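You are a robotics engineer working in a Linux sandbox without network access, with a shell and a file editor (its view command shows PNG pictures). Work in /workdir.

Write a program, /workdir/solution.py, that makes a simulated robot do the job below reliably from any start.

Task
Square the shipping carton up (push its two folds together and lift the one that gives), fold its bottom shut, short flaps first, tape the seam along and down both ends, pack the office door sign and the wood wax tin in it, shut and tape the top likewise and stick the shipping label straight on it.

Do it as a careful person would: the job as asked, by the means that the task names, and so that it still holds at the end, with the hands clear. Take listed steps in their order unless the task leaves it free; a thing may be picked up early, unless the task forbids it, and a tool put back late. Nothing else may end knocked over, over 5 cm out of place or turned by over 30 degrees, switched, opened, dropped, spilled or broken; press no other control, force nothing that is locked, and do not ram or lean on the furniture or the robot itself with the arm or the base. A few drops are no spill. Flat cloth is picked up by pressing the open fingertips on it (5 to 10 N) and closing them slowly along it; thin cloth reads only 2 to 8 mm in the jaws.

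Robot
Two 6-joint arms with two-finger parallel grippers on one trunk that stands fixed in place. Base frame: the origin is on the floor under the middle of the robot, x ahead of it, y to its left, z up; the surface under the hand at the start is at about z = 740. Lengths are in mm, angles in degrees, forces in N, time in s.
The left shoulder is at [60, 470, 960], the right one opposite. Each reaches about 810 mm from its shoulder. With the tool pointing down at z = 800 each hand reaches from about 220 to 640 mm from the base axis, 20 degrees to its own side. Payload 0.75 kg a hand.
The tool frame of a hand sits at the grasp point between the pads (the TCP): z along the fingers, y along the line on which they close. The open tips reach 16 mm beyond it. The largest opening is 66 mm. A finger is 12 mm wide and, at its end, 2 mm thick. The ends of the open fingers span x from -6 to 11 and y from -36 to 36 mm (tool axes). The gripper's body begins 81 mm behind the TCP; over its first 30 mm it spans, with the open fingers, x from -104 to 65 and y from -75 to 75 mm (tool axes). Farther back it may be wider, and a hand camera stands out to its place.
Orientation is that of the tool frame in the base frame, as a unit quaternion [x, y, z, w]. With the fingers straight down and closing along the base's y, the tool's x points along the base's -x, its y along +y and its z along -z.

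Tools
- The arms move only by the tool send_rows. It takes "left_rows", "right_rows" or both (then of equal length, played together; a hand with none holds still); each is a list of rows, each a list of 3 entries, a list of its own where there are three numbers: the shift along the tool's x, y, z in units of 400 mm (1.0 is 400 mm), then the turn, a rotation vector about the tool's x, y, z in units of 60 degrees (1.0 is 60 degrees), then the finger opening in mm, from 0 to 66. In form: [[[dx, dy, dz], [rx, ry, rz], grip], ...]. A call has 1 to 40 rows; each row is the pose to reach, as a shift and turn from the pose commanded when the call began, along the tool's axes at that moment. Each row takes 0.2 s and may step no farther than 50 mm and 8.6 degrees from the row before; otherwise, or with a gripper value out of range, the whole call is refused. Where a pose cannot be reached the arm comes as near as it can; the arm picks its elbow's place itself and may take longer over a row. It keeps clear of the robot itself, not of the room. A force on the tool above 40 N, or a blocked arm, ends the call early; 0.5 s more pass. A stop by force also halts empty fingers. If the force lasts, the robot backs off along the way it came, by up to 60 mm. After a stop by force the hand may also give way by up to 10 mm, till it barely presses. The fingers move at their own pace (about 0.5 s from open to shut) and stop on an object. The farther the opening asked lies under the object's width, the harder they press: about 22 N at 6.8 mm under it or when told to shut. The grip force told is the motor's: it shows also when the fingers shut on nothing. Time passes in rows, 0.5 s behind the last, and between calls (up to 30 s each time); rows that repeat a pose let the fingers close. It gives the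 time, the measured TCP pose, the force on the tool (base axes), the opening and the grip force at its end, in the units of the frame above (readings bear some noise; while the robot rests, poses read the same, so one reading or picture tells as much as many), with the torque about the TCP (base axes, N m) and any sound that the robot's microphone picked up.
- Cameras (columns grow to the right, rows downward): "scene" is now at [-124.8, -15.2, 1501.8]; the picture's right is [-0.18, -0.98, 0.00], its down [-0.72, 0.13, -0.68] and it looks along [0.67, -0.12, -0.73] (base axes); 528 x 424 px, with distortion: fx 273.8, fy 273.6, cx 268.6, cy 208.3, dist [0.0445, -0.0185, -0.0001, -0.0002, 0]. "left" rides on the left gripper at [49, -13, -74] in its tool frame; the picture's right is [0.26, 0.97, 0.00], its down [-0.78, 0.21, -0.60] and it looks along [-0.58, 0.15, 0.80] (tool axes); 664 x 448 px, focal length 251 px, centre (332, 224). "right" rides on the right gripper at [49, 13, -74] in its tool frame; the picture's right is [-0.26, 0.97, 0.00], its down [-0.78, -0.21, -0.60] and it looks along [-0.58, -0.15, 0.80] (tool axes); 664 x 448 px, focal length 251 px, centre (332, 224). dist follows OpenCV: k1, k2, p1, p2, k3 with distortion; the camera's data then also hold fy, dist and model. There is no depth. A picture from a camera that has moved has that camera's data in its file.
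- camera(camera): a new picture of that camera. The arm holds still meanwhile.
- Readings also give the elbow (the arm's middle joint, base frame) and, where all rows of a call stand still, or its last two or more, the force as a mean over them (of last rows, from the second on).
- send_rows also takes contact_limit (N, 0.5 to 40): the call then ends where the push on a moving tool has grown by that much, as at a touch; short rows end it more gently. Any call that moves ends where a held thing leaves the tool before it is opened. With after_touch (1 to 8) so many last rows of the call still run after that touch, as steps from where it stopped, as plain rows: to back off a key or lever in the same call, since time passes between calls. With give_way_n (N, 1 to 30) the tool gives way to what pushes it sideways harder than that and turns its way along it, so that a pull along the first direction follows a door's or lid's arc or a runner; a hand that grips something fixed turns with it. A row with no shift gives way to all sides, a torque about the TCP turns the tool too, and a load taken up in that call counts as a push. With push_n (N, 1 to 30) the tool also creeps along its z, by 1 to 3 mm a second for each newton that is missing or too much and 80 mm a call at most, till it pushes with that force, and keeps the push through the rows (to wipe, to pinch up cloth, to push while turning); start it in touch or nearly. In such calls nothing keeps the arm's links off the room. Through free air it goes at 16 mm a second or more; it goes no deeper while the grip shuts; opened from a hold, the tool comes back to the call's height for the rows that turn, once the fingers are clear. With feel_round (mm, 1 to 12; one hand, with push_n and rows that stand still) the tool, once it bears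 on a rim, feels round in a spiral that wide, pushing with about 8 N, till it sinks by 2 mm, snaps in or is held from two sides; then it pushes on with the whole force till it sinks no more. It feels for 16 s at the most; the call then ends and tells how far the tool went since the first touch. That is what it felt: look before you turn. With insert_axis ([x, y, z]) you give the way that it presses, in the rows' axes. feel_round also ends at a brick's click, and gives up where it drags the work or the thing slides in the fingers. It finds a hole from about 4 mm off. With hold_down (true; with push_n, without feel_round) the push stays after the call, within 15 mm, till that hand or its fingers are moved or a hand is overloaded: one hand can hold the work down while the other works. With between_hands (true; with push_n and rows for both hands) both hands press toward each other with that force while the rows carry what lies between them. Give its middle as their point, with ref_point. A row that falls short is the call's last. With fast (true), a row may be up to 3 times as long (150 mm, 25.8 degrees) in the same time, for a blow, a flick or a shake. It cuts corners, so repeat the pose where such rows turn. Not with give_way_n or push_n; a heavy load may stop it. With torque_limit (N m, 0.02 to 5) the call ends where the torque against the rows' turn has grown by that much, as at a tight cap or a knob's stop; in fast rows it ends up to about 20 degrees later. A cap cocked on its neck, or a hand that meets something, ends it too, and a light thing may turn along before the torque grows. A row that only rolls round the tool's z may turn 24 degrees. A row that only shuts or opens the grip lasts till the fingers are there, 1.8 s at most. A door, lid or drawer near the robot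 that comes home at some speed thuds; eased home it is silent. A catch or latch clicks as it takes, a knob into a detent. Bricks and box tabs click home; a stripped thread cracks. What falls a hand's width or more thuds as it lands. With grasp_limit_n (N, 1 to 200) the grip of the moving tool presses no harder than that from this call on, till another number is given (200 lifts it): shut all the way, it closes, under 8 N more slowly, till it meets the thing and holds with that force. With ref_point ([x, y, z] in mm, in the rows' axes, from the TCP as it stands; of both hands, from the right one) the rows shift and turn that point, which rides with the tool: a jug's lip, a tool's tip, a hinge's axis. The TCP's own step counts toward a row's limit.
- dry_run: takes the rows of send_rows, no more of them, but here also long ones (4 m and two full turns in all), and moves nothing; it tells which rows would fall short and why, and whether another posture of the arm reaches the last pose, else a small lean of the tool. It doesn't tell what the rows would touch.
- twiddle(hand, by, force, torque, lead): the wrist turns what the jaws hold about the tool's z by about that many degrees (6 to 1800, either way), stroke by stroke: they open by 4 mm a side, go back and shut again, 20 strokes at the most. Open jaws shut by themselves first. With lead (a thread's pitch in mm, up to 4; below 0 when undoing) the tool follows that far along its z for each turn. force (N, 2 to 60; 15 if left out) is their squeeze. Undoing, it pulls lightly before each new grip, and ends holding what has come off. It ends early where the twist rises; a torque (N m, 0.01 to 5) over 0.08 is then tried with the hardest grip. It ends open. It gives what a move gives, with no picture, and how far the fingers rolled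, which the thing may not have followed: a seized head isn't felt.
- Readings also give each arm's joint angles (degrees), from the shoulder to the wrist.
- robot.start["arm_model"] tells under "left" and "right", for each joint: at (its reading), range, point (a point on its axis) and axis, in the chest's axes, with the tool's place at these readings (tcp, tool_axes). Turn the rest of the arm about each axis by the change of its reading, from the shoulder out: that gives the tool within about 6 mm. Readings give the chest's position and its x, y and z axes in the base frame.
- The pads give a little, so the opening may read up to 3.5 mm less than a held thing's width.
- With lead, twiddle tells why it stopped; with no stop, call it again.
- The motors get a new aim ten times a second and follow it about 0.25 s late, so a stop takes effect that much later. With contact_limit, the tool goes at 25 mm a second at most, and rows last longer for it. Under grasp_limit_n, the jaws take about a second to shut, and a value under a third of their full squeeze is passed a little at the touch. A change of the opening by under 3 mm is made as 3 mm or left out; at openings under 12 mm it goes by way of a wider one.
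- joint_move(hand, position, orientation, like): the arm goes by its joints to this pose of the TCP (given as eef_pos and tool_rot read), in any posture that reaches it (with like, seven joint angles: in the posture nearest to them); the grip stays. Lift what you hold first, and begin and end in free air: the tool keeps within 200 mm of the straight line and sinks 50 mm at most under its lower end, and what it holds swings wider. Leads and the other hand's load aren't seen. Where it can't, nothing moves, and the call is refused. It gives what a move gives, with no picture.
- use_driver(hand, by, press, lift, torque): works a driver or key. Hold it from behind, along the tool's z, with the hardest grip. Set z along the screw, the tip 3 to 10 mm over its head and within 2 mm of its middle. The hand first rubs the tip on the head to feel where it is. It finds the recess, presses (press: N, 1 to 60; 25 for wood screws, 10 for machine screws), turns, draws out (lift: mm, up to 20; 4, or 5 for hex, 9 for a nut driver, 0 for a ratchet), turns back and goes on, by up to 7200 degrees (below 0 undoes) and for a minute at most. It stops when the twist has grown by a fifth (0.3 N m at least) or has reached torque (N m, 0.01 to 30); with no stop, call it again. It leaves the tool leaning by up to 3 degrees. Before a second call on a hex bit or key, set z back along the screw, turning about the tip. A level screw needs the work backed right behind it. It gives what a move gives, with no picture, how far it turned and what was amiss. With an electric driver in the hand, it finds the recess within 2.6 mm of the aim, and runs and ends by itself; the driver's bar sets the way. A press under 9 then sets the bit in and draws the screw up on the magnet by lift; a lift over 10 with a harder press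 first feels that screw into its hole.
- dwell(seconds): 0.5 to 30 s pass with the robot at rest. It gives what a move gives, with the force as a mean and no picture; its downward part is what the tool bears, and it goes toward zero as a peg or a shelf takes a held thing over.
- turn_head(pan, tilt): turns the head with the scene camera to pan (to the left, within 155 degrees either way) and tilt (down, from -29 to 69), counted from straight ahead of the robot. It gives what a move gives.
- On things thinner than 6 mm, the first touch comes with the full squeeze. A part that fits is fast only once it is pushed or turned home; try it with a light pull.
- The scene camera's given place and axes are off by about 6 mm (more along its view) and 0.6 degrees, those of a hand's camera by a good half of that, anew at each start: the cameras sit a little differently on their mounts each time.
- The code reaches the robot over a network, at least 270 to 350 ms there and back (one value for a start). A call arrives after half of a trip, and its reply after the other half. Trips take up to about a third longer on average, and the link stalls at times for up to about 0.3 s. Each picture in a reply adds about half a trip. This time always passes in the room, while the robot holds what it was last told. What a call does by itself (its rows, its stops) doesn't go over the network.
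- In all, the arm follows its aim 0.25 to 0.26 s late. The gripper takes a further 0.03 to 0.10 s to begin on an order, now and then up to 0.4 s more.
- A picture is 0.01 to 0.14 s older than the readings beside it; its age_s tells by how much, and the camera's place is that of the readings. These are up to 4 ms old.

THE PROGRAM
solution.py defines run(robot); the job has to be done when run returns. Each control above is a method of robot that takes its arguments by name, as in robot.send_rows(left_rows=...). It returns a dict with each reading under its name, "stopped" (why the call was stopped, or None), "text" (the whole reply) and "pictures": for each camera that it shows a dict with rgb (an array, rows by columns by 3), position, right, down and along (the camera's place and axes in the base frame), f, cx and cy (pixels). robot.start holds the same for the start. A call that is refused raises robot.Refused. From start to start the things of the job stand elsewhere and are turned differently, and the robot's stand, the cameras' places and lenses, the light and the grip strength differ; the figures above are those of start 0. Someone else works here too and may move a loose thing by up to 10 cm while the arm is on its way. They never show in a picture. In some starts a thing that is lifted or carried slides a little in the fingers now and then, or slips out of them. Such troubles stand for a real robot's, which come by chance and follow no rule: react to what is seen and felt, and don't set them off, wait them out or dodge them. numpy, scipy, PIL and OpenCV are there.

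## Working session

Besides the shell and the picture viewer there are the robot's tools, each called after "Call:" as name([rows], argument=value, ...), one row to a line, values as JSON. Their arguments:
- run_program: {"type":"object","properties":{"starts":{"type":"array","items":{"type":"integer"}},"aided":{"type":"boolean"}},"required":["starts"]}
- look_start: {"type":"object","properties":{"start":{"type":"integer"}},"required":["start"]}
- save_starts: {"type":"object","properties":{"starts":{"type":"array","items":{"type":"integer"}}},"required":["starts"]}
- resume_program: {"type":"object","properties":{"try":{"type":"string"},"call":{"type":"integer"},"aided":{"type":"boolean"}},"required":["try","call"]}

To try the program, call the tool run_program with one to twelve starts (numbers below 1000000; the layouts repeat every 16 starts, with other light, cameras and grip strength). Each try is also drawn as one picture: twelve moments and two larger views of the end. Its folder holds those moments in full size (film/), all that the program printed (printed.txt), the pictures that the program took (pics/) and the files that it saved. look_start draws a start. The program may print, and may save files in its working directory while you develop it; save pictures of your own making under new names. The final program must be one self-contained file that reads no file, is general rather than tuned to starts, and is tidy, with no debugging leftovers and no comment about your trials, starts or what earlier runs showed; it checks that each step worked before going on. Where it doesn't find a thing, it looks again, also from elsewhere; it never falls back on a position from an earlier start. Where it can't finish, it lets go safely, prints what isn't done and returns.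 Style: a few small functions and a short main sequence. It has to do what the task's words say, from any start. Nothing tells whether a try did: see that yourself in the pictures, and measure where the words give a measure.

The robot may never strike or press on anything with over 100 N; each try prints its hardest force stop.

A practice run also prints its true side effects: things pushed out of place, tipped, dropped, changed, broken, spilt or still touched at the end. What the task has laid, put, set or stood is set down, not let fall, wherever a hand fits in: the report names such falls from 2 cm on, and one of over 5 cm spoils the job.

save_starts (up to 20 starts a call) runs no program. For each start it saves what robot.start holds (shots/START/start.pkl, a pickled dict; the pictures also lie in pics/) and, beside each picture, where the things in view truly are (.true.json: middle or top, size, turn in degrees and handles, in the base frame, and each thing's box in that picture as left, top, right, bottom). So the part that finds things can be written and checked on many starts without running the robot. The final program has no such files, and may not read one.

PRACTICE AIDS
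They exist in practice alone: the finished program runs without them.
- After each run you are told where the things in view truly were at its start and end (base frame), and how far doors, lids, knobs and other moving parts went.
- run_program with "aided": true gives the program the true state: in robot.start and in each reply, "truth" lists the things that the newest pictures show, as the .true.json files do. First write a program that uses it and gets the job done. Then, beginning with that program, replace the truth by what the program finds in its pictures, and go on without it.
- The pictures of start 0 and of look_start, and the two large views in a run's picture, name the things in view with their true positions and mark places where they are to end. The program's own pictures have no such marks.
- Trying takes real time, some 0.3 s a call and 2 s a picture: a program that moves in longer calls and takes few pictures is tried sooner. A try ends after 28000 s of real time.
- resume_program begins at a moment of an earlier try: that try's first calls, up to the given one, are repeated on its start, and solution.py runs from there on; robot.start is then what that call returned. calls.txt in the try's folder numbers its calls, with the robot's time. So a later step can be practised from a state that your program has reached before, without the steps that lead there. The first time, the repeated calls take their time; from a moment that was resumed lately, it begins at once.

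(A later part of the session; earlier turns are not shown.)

```bash
cd /workdir; ls; ls dev; wc -l dev/*.py; cat dev/core.py
```

```text
dev
pics
runs
shots
solution.py
start0
cal.py
cal2.py
core.py
dbg.py
e1.py
e2.py
e3.py
e4.py
e5.py
e6.py
e7.py
e8.py
fake.py
fr.py
fr2.py
fr3.py
fr4.py
fr5.py
g1.py
job.py
l.sh
lay.py
lib0.py
lib1.py
log.sh
m1.py
m2.py
m3.py
mk.py
mont.py
motion.py
off.py
ov.py
parts.txt
show.py
t.sh
v.sh
vision.py
vt.py
   60 dev/cal.py
   32 dev/cal2.py
  147 dev/core.py
  114 dev/dbg.py
   17 dev/e1.py
   20 dev/e2.py
   20 dev/e3.py
   16 dev/e4.py
   33 dev/e5.py
   20 dev/e6.py
   13 dev/e7.py
   18 dev/e8.py
   11 dev/fake.py
   15 dev/fr.py
   25 dev/fr2.py
   13 dev/fr3.py
   10 dev/fr4.py
   26 dev/fr5.py
   19 dev/g1.py
  410 dev/job.py
   28 dev/lay.py
   38 dev/lib0.py
  135 dev/lib1.py
   18 dev/m1.py
    9 dev/m2.py
   17 dev/m3.py
   11 dev/mk.py
   13 dev/mont.py
  186 dev/motion.py
    3 dev/off.py
   22 dev/ov.py
   23 dev/show.py
  251 dev/vision.py
   23 dev/vt.py
 1816 total
import cv2
import numpy as np
from scipy.ndimage import gaussian_filter1d, map_coordinates
from scipy.spatial.transform import Rotation

HANDS = ('left', 'right')
X, Y, Z = np.eye(3)
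TABLE = 740.0
TIP = 16.0


class Trouble(Exception):
    """A step failed and the job can't go on."""


# ---------------------------------------------------------------- geometry

def V(*a):
    return np.array(a, float)


def norm(v):
    return float(np.linalg.norm(v))


def unit(v):
    return np.asarray(v, float) / norm(v)


def cos(deg):
    return np.cos(np.radians(deg))


def sin(deg):
    return np.sin(np.radians(deg))


def wrap(deg, period=360):
    return (deg + period / 2) % period - period / 2


def heading(v):
    return float(np.degrees(np.arctan2(v[1], v[0])))


def bearing(deg):
    return V(cos(deg), sin(deg), 0)


def turn_by(vec):
    return cv2.Rodrigues(np.radians(np.asarray(vec, float)))[0]


def turn_of(R):
    return np.degrees(Rotation.from_matrix(R).as_rotvec())


def rot(axis, deg):
    return turn_by(unit(axis) * deg)


def frame(z, y):
    """Tool axes with the fingers along z, closing as nearly along y as can be."""
    z = unit(z)
    y = unit(y - z * (y @ z))
    return np.column_stack([np.cross(y, z), y, z])


DOWN = frame(-Z, Y)


# ---------------------------------------------------------------- arm model

SHOULDER = {'left': V(60, 470, 960), 'right': V(60, -470, 960)}
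MIRROR = {'left': -1, 'right': 1}
FLANGE = frame(X, Y)
LOW, HIGH = V(-170, -100, 20, -172, -102, -172), V(170, 68.5, 170, 172, 123, 172)


def links(hand, q):
    """Elbow, wrist, TCP and tool axes at the joint angles q."""
    s = MIRROR[hand]
    waist = rot(Z, s * q[0])
    elbow = SHOULDER[hand] + waist @ rot(Y, q[1]) @ V(60, 0, 300)
    R = waist @ rot(Y, q[1] + q[2] - 90)
    wrist = elbow + 300 * R[:, 0]
    R = R @ rot(X, s * q[3]) @ rot(Y, q[4]) @ rot(X, s * q[5])
    return elbow, wrist, wrist + 200 * R[:, 0], R @ FLANGE


def forward(hand, q):
    return links(hand, q)[2:]


def inverse(hand, p, R, bend):
    """Joint angles for a tool pose, with the wrist bent down (bend 1) or up (-1); None beyond reach."""
    s, w = MIRROR[hand], p - 200 * R[:, 2] - SHOULDER[hand]
    d, upper, kink = norm(w), np.hypot(60, 300), np.arctan2(60, 300)
    if not 20 < d < upper + 300:
        return None
    q0 = heading(w)
    q1 = np.degrees(np.arctan2(norm(w[:2]), w[2]) - np.arccos((upper ** 2 + d * d - 9e4) / (2 * upper * d)) - kink)
    q2 = 180 - np.degrees(np.arccos((upper ** 2 + 9e4 - d * d) / (600 * upper)) - kink)
    M = (rot(Z, q0) @ rot(Y, q1 + q2 - 90)).T @ R @ FLANGE.T
    a, b, c = np.degrees([np.arctan2(bend * M[1, 0], -bend * M[2, 0]), np.arccos(np.clip(M[0, 0], -1, 1)),
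                          np.arctan2(bend * M[0, 1], bend * M[0, 2])])
    return V(s * q0, q1, q2, s * a, bend * b, s * c)


def ease(hand, poses, bend=1):
    """How far (degrees, or twice as many mm) a path stays from the arm's limits and from a straight wrist."""
    least, last = 99.0, None
    for p, R, *_ in poses:
        q = inverse(hand, p, R, bend)
        spare = (602 - norm(p - 200 * R[:, 2] - SHOULDER[hand])) / 2
        if q is None:
            return min(spare, -1)
        if last is not None and np.abs(q - last).max() > 170:
            return -50
        least, last = min(least, spare, (q - LOW).min(), (HIGH - q).min(), abs(q[4]) - 8), q
    return least


def easiest(hand, paths, enough=15):
    """The ease, path and wrist bend of the first path that is easy enough, else of the easiest."""
    options = []
    for bend in (1, -1):
        for path in paths:
            options.append((ease(hand, path, bend), path, bend))
            if options[-1][0] >= enough:
                return options[-1]
    return max(options, key=lambda option: option[0])


STIFFNESS = V(1.5, 4.5, 3.5, 1.0, 2.5, 0.2)


def loaded(hand, p, R, *loads):
    """The pose to command so that the soft arm stands at (p, R) while it exerts these (force, point) loads."""
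    q = inverse(hand, p, R, 1)
    if q is None:
        return p, R
    torque = np.zeros(6)
    for k, nudge in enumerate(np.eye(6) * .1):
        p2, R2 = forward(hand, q + nudge)
        torque[k] = sum(force @ (p2 + R2 @ R.T @ (point - p) - point) for force, point in loads) / np.radians(100)
    return forward(hand, q + torque / STIFFNESS)
```

```bash
cd /workdir; cat dev/motion.py; cat dev/vision.py
```

```text
# ---------------------------------------------------------------- motion

class Arm:
    """One arm. Poses are true ones: the calibrated joint offsets are taken out on the way to the motors."""

    def __init__(self, hand, reading):
        self.hand = hand
        self.offsets = np.zeros(6)
        self.mount = np.zeros(6)
        self.read(reading)
        self.sent = self.raw
        self.aim = self.pose
        self.trim = np.zeros(6)
        self.lost = True
        self.grip = float(np.clip(self.width, 0, 66))

    def read(self, reading):
        get = lambda name: reading[self.hand + '_' + name]
        self.raw = V(*get('eef_pos')), Rotation.from_quat(get('tool_rot')).as_matrix()
        self.q = np.delete(V(*get('joint angles')), 2)
        self.force, self.width, self.bend = V(*get('force')), get('width'), 1 if self.q[4] > 0 else -1

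    def shifted(self, pose, sign):
        q = inverse(self.hand, *pose, self.bend)
        if q is None:
            raise Trouble('the %s hand cannot reach %s' % (self.hand, pose[0].round()))
        return forward(self.hand, q + sign * self.offsets)

    @property
    def pose(self):
        return self.shifted(self.raw, 1)

    def command(self, p, R):
        p, R = self.shifted((p, R), -1)
        return p + self.trim[:3], turn_by(self.trim[3:]) @ R

    def adopt(self, sent):
        """The robot has set the commanded pose by itself."""
        self.sent = sent
        self.aim = self.shifted((sent[0] - self.trim[:3], turn_by(-self.trim[3:]) @ sent[1]), 1)

    def miss(self):
        p, R = self.pose
        return np.r_[self.aim[0] - p, turn_of(self.aim[1] @ R.T)]

    def arc(self, p, R, grip=None):
        """Waypoints of a move that is straight in joint space."""
        q0, q1 = inverse(self.hand, *self.aim, self.bend), inverse(self.hand, p, R, self.bend)
        if q1 is None:
            raise Trouble('the %s hand cannot reach %s' % (self.hand, p.round()))
        n = int(np.abs(q1 - q0).max() / 5) + 1
        return [(*forward(self.hand, q0 + (q1 - q0) * k / n), grip) for k in range(1, n + 1)]


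def between(a, b, t):
    return a[0] + (b[0] - a[0]) * t, a[1] @ turn_by(turn_of(a[1].T @ b[1]) * t)


def row(base, pose, grip):
    return [list(base[1].T @ (pose[0] - base[0]) / 400), list(turn_of(base[1].T @ pose[1]) / 60), float(grip)]


class Bot:
    def __init__(self, robot):
        self.robot = robot
        self.reply = robot.start
        self.arms = {hand: Arm(hand, robot.start) for hand in HANDS}
        self.left, self.right = self.arms.values()

    def call(self, name, **args):
        self.reply = getattr(self.robot, name)(**args)
        if 'left_eef_pos' in self.reply:
            for arm in self.arms.values():
                arm.read(self.reply)
        return self.reply

    def sample(self, paths, step, turn):
        """Cuts waypoints (place[, axes[, opening]]; None keeps one) into rows that the hands play together."""
        now = {h: (*self.arms[h].aim, self.arms[h].grip) for h in paths}
        dense = {h: [] for h in paths}
        for k in range(max(map(len, paths.values()))):
            goal = {}
            for h, path in paths.items():
                given = (*path[min(k, len(path) - 1)], None, None)
                goal[h] = tuple(old if new is None else new for old, new in zip(now[h], given))
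            n = max(max(norm(goal[h][0] - now[h][0]) / step, norm(turn_of(now[h][1].T @ goal[h][1])) / turn)
                    for h in paths)
            n = max(1, int(np.ceil(n)))
            for h in paths:
                dense[h] += [(*between(now[h], goal[h], i / n), goal[h][2]) for i in range(1, n + 1)]
            now = goal
        return dense

    def move(self, step=30, turn=6.5, hold=0, **args):
        """Moves the named hands through their waypoints. True if nothing stopped them."""
        paths = {h: args.pop(h) for h in HANDS if h in args}
        dense = self.sample({h: p if isinstance(p, list) else [p] for h, p in paths.items()}, step, turn)
        dense = {h: d + d[-1:] * hold for h, d in dense.items()}
        while next(iter(dense.values())):
            n = min(40, len(next(iter(dense.values()))))
            for h, d in dense.items():
                wide = [k for k in range(1, n) if norm(turn_of(self.arms[h].aim[1].T @ d[k][1])) > 100]
                n = min([n] + wide)
            if not self.play({h: d[:n] for h, d in dense.items()}, args):
                return False
            dense = {h: d[n:] for h, d in dense.items()}
        return True

    def play(self, dense, options):
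        sent = {h: [self.arms[h].sent] + [self.arms[h].command(p, R) for p, R, _ in d] for h, d in dense.items()}
        rows = {h + '_rows': [row(s[0], pose, w[2]) for pose, w in zip(s[1:], dense[h])] for h, s in sent.items()}
        reply = self.call('send_rows', **rows, **options)
        stopped, short = reply['stopped'] or '', 'out of reach' in reply['text']
        for h, s in sent.items():
            arm = self.arms[h]
            arm.grip = dense[h][-1][2]
            arm.lost = arm.lost or bool(stopped) or short or 'push_n' in options
            if 'as far along' in stopped:
                k = int(stopped.split('row ')[1].split()[0])
                line = s[k][0] - s[k - 1][0]
                arm.adopt(between(s[k - 1], s[k], (arm.raw[0] - s[k - 1][0]) @ line / max(line @ line, 1e-6)))
            elif stopped or short:
                arm.adopt(arm.raw)
            else:
                arm.sent, arm.aim = s[-1], dense[h][-1][:2]
        return not (stopped or short)

    def fly(self, bends=None, **goals):
        """Moves through free air, straight in joint space."""
        for h, goal in goals.items():
            bend = (bends or {}).get(h, 1)
            if bend != self.arms[h].bend:
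                self.swing(h, *goal[:2], bend)
            elif self.arms[h].lost:
                self.resync(h)
            self.arms[h].trim = np.zeros(6)
        paths = {h: self.arms[h].arc(*goal) for h, goal in goals.items()}
        if not self.move(step=40, **paths):
            raise Trouble('an arm was stopped on its way')

    def settle(self, *hands, tolerance=1.5, tries=3):
        """Takes out the sag and lag of the soft joints."""
        for _ in range(tries):
            off = [h for h in hands if norm(self.arms[h].miss() * V(1, 1, 1, 1.5, 1.5, 1.5)) > tolerance]
            if not off:
                return
            for h in off:
                self.arms[h].trim += np.clip(self.arms[h].miss() * V(1, 1, 1, .7, .7, .7), -V(9, 9, 9, 3, 3, 3), V(9, 9, 9, 3, 3, 3))
            self.move(**{h: self.arms[h].aim for h in off})

    def touch(self, hand, goal, force=6):
        """Moves toward the goal till something is felt. True if it was."""
        return not self.move(**{hand: goal}, contact_limit=force)

    def press(self, hand, way, force, rows=6):
        """Bears on what the hand touches with that force, and keeps the push."""
        arm = self.arms[hand]
        p, load = arm.raw[0], arm.force
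        self.move(**{hand: (None,)}, hold=rows, push_n=force, insert_axis=list(arm.sent[1].T @ way))
        crept = (arm.raw[0] - p) @ way - (arm.force - load) @ way / 3.5
        arm.adopt((arm.sent[0] + way * crept, arm.sent[1]))

    def swing(self, hand, p, R, bend):
        """Goes by the joints, which may bend the wrist the other way, and makes the commanded pose a known one."""
        arm = self.arms[hand]
        q = inverse(hand, p, R, bend) - arm.offsets
        arm.aim, arm.sent, arm.trim, arm.lost = (p, R), forward(hand, q), np.zeros(6), False
        self.call('joint_move', hand=hand, position=list(arm.sent[0]), like=list(np.insert(q, 2, 0)),
                  orientation=list(Rotation.from_matrix(arm.sent[1]).as_quat()))

    def resync(self, hand):
        self.swing(hand, *self.arms[hand].pose, self.arms[hand].bend)

    def picture(self, name):
        return self.call('camera', camera=name)['pictures'][name]


def tip_at(p, R, grip=None):
    return p - TIP * R[:, 2], R, grip


def pushing(hand, tip, R, force, grip=None):
    """The waypoint at which the fingertips, standing at tip, exert that force."""
    return *loaded(hand, tip - TIP * R[:, 2], R, (force, tip)), grip


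# ---------------------------------------------------------------- vision

TABLE_TINT = V(.865, .985, 1.15)


class View:
    """A picture with the place and axes of its camera."""

    def __init__(self, picture):
        self.eye = V(*picture['position'])
        self.axes = np.column_stack([picture[name] for name in ('right', 'down', 'along')])
        self.focal, self.centre = V(picture['f'], picture.get('fy', picture['f'])), V(picture['cx'], picture['cy'])
        self.dist = picture.get('dist', np.zeros(5))
        rgb = cv2.GaussianBlur(picture['rgb'].astype(np.float32), (0, 0), .6)
        blue = rgb[(rgb[..., 2] > rgb[..., 0] * 1.1 + 3) & (rgb[..., 2] > 60) & (rgb[..., 2] < 235)]
        usual = np.median(blue, 0) if len(blue) > 3000 else TABLE_TINT * 120
        r, g, b = (rgb * np.clip(TABLE_TINT * usual.mean() / usual, .92, 1.08)).astype(np.float32).transpose(2, 0, 1)
        warm, red, light = (r - b) / (r + b + 20), (r - g) / (r + g + 20), (r + g + b) / 3
        self.warm, self.light = warm, light
        self.table = table = (warm < -.05) & (light > 35)
        white = (light > min(1.35 * usual.mean(), 225)) & (abs(warm) < .09)
        self.colours = {
            'card': (r - b, (warm > .07) & (red < .2), table),
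            'wood': (r - b, (warm > .12) & (red > .15) & (red < .33), table),
            'gun': (r - b, (warm > .2) & (red > .17), table),
            'red': (r - g, red > .55 * np.maximum(warm, .3) + .05, red < .55 * np.maximum(warm, .3) + .05),
            'lid': (g - b, (warm > .01) & (red < .085) & (light > .9 * usual.mean()), warm < .01),
            'paper': (light, white, ~white & (warm < .2)),
        }

    def sees(self, points):
        return (points - self.eye) @ self.axes

    def pixels(self, seen):
        xy = seen[..., :2] / np.maximum(seen[..., 2:], 1)
        r2 = np.minimum((xy ** 2).sum(-1, keepdims=True), 2.5)
        return self.centre + self.focal * xy * (1 + r2 * (self.dist[0] + r2 * (self.dist[1] + r2 * self.dist[4])))

    def sample(self, image, pixels):
        return map_coordinates(image.astype(np.float32), [pixels[..., 1], pixels[..., 0]], order=1)

    def at(self, image, points):
        return self.sample(image, self.pixels(self.sees(points)))

    def outline(self, solids):
        """Points on the outline of convex solids (camera axes), as weights of their corners, and the outward ways."""
        flat = [self.focal * s[:, :2] / np.maximum(s[:, 2:], 1) for s in solids]
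        starts = np.cumsum([0] + [len(s) for s in solids])
        hulls, samples, normals = [], [], []
        for s, xy, start in zip(solids, flat, starts):
            if s[:, 2].min() < 8:
                continue
            ring = cv2.convexHull(xy.astype(np.float32), returnPoints=False).ravel()
            sides = xy[np.roll(ring, -1)] - xy[ring]
            lengths = np.hypot(*sides.T)
            out = sides[:, ::-1] * V(1, -1) / np.maximum(lengths, 1e-6)[:, None]
            hulls.append((out, (out * xy[ring]).sum(1)))
            for i, j, length, n in zip(ring, np.roll(ring, -1), lengths, out):
                count = min(int(length / 2.5 + .7), 20)
                samples += [(start + i, start + j, (k + .5) / count) for k in range(count)]
                normals += [n] * count
        weights, normals = np.zeros((len(samples), starts[-1])), np.reshape(normals, (-1, 2))
        for row, (i, j, t) in zip(weights, samples):
            row[[i, j]] = 1 - t, t
        seen = weights @ np.vstack(solids)
        free = np.ones(len(seen), bool)
        for step in (.03, 3):
            probe = self.focal * seen[:, :2] / seen[:, 2:] + normals * step
            for out, limit in hulls:
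                free &= (probe @ out.T - limit).max(1) > 0
        return weights[free], normals[free]

    def edges(self, solids, colour, radius):
        """The outline's points for which the picture shows an edge nearby, their outward ways and the edges' pixels."""
        contrast, inside, outside = self.colours[colour]
        weights, normals = self.outline(solids)
        steps = np.arange(-radius - 3, radius + 3.1, .5)
        line = self.pixels(weights @ np.vstack(solids))[:, None] + normals[:, None] * steps[:, None]
        fall = -gaussian_filter1d(self.sample(contrast, line), 1.2, order=1)
        fits = (self.sample(inside, line[:, 2:-10]) > .5) & (self.sample(outside, line[:, 11:-1]) > .5)
        peak = (fall[:, 6:-6] >= fall[:, 5:-7]) & (fall[:, 6:-6] > fall[:, 7:-5])
        score = fall[:, 6:-6] * fits * peak / (1 + (steps[6:-6] / radius) ** 2)
        found = np.flatnonzero(score.max(1, initial=0) > 1)
        k = score[found].argmax(1) + 6
        before, top, after = (fall[found, k + i] for i in (-1, 0, 1))
        shift = (before - after) / (before - 2 * top + after) / 4
        return weights[found], normals[found], line[found, k] + normals[found] * shift[:, None]


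def refine(views, colour, seen, guess, spread, radii):
    """Fits the values x, known to lie about spread from the guess, so that the outlines seen(x) meet the edges.

    seen(x) gives the solids in each view's camera axes. Also returns the number of edge points met in each view.
    """
    x, spread = V(*guess), V(*spread)
    for radius in radii:
        marks = [view.edges(solids, colour, radius) for view, solids in zip(views, seen(x))]

        def offsets(x):
            return [((view.pixels(weights @ np.vstack(solids)) - pixels) * normals).sum(1)
                    for view, solids, (weights, normals, pixels) in zip(views, seen(x), marks)]

        error = np.concatenate(offsets(x))
        slopes = np.column_stack([np.concatenate(offsets(x + nudge / 100)) - error for nudge in np.diag(spread)]) * 100
        step = np.zeros(len(x))
        for scale in np.geomspace(radius, max(radius / 6, .5), 8):
            trusted = slopes.T / (1 + ((error + slopes @ step) / scale) ** 2) / max(scale, 1.5) ** 2
            step = -np.linalg.solve(trusted @ slopes + np.eye(len(x)), trusted @ error + (x - guess) / spread)
        x = x + step * spread
    return x, [int((abs(e) < 1).sum()) for e in offsets(x)]


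def search(view, colour, shape, guess, reach, turns, cell=3):
    """Where, within reach of the guess (x, y, yaw, ...), the shape best covers its colour, and how well (up to 1)."""
    _, inside, outside = view.colours[colour]
    corners = np.vstack(shape(guess))
    z = corners[:, 2].mean()

    def shadow(points):
        return (view.eye + (points - view.eye) * (z - view.eye[2]) / (points[:, 2:] - view.eye[2]))[:, :2] - guess[:2]

    size, far = int(np.hypot(*shadow(corners).T).max() / cell * 1.1) + 6, int(reach / cell)
    grid = np.arange(-size - far, size + far + 1) * cell
    xs, ys = np.meshgrid(guess[0] + grid, guess[1] + grid)
    score = view.at(inside * 1. - outside, np.dstack([xs, ys, np.full(xs.shape, z)]))
    best = -1, guess
    for turn in turns:
        x = V(*guess[:2], guess[2] + turn, *guess[3:])
        mask = np.zeros((2 * size + 1,) * 2, np.float32)
        for solid in shape(x):
            cv2.fillConvexPoly(mask, cv2.convexHull((shadow(solid) / cell + size).round().astype(np.int32)), 1)
        stencil = 2 * mask - cv2.dilate(mask, np.ones((9, 9)))
        _, match, _, place = cv2.minMaxLoc(cv2.matchTemplate(score, stencil / abs(stencil).sum(), cv2.TM_CCORR))
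        x[:2] += (V(*place) - far) * cell
        best = max(best, (match, x), key=lambda option: option[0])
    return best


# ---------------------------------------------------------------- shapes

def block(origin, *spans):
    """The corners of a block, given as (axis, from, to) three times."""
    (a, *da), (b, *db), (c, *dc) = spans
    return np.array([origin + a * i + b * j + c * k for i in da for j in db for k in dc])


def drum(centre, radius, *heights):
    ring = np.array([bearing(a) for a in range(0, 360, 15)]) * radius * 1.005
    return np.vstack([centre + ring + Z * z for z in heights])


def carton(shear, upper, lower):
    """Walls and flaps about the carton's middle: x along its length, z along its tube.

    The flaps' angles count inward, in the order: at -y, +x, +y, -x.
    """
    long, short = X * 110, bearing(shear) * 75
    folds = [-long - short, long - short, long + short, short - long]
    solids = []
    for k in range(4):
        middle, half = (folds[k] + folds[k - 3]) / 2, (110, 75)[k % 2]
        along = (folds[k - 3] - middle) / half
        out = V(along[1], -along[0], 0)
        solids.append(block(middle, (along, -half, half), (out, 0, 4), (Z, -50.5, 50.5)))
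        for up, angle in ((Z, upper[k]), (-Z, lower[k])):
            way, face = up * cos(angle) - out * sin(angle), out * cos(angle) + up * sin(angle)
            solids.append(block(middle + out * 2 + up * (50.5, 46.8)[k % 2], (along, 3 - half, half - 3), (way, 0, 76), (face, -2, 2)))
    return solids


def placed(solids, x, z=TABLE):
    return [solid @ rot(Z, x[2]).T + V(x[0], x[1], z) for solid in solids]


def lying(x):
    """The carton on a long wall: that wall's middle and yaw, the shear and maybe eight flap angles."""
    shear, flaps = x[3], x[4:] if len(x) > 4 else np.zeros(8)
    centre = V(75 * cos(shear), 0, 4 + 75 * sin(shear))
    return placed([solid @ rot(X, 90).T + centre for solid in carton(shear, flaps[:4], flaps[4:])], x)


def flat_carton(x):
    return lying(V(*x[:3], 2))


def inverted(x):
    """The carton standing on its open flaps: middle, yaw, shear, the upper and the lower flaps' angles."""
    return placed(carton(x[3], x[4:8], x[8:12]), x, TABLE + 126.5)


def upright(x):
    """The carton on its shut bottom: middle, yaw, shear and the top flaps' angles."""
    return placed(carton(x[3], x[4:8], [90] * 4), x, TABLE + 52.5)


def sign_shape(x):
    return placed([block(0, (X, -75, 75), (Y, -22.5, 22.5), (Z, 0, 24))], x)


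def tin_shape(x):
    return placed([drum(0, 24, 26)], x)


def gun_shape(x):
    return placed([drum(V(35, 7.5, 0), 55, 5, 53), block(0, (X, -153.5, -28), (Y, -28, -6), (Z, 12, 46))], x)


def label_shape(x, z=TABLE + 75):
    return placed([block(0, (X, -57, 57), (Y, -38, 38), (Z, 0, .2))], x, z)


# ---------------------------------------------------------------- calibration

SURVEY = {'left': [(300, 230, 930), (430, 120, 1000), (270, 60, 1040), (400, 10, 900),
                   (450, 200, 920), (330, -40, 960), (260, 130, 900), (380, 90, 1060)],
          'right': [(300, -130, 930), (450, -250, 1000), (280, -330, 1040), (440, -440, 900),
                    (420, -150, 920), (330, -420, 960), (250, -230, 900), (420, -300, 1060)]}


def survey_pose(hand, k, target):
    """A pose from which the hand's camera sees the target past the fingers, rolled further for each k."""
    p = V(*SURVEY[hand][k])
    q = inverse(hand, p, frame(target - p, Y), 1)
    if q is None:
        return None
    R = forward(hand, V(*q[:5], 42 * k - 147))[1] @ rot(Y, 12)
    return (p, R, 0) if ease(hand, [(p, R)]) > 6 else None


def nudged(eye, axes, by):
    return eye + axes @ by[:3], axes @ turn_by(by[3:])


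def hand_camera(hand, q, mount, offsets, error):
    """Where a hand's camera truly is, at the joint readings q."""
    p, R = forward(hand, q + offsets)
    return nudged(p + R @ mount[0], R @ mount[1], error)


def solve_errors(scene, shots, flat):
    """The flat carton's place, the scene camera's error, and each arm's joint offsets and camera error."""
    def seen(x):
        solids = flat_carton(x)
        cameras = [nudged(scene.eye, scene.axes, x[3:9])]
        cameras += [hand_camera(hand, q, mount, *x[9:].reshape(2, 2, 6)[HANDS.index(hand)]) for _, hand, q, mount in shots]
        return [[(solid - eye) @ axes for solid in solids] for eye, axes in cameras]

    spread = [30, 30, 3] + [6, 6, 9, .6, .6, .6] + [1.2, 1.2, 1.5, 2.5, 2.5, 3.5, 3, 3, 4, .4, .4, .4] * 2
    return refine([scene] + [shot[0] for shot in shots], 'card', seen, np.r_[flat, np.zeros(30)], spread, (50, 35, 20, 10, 5, 3, 2))
```

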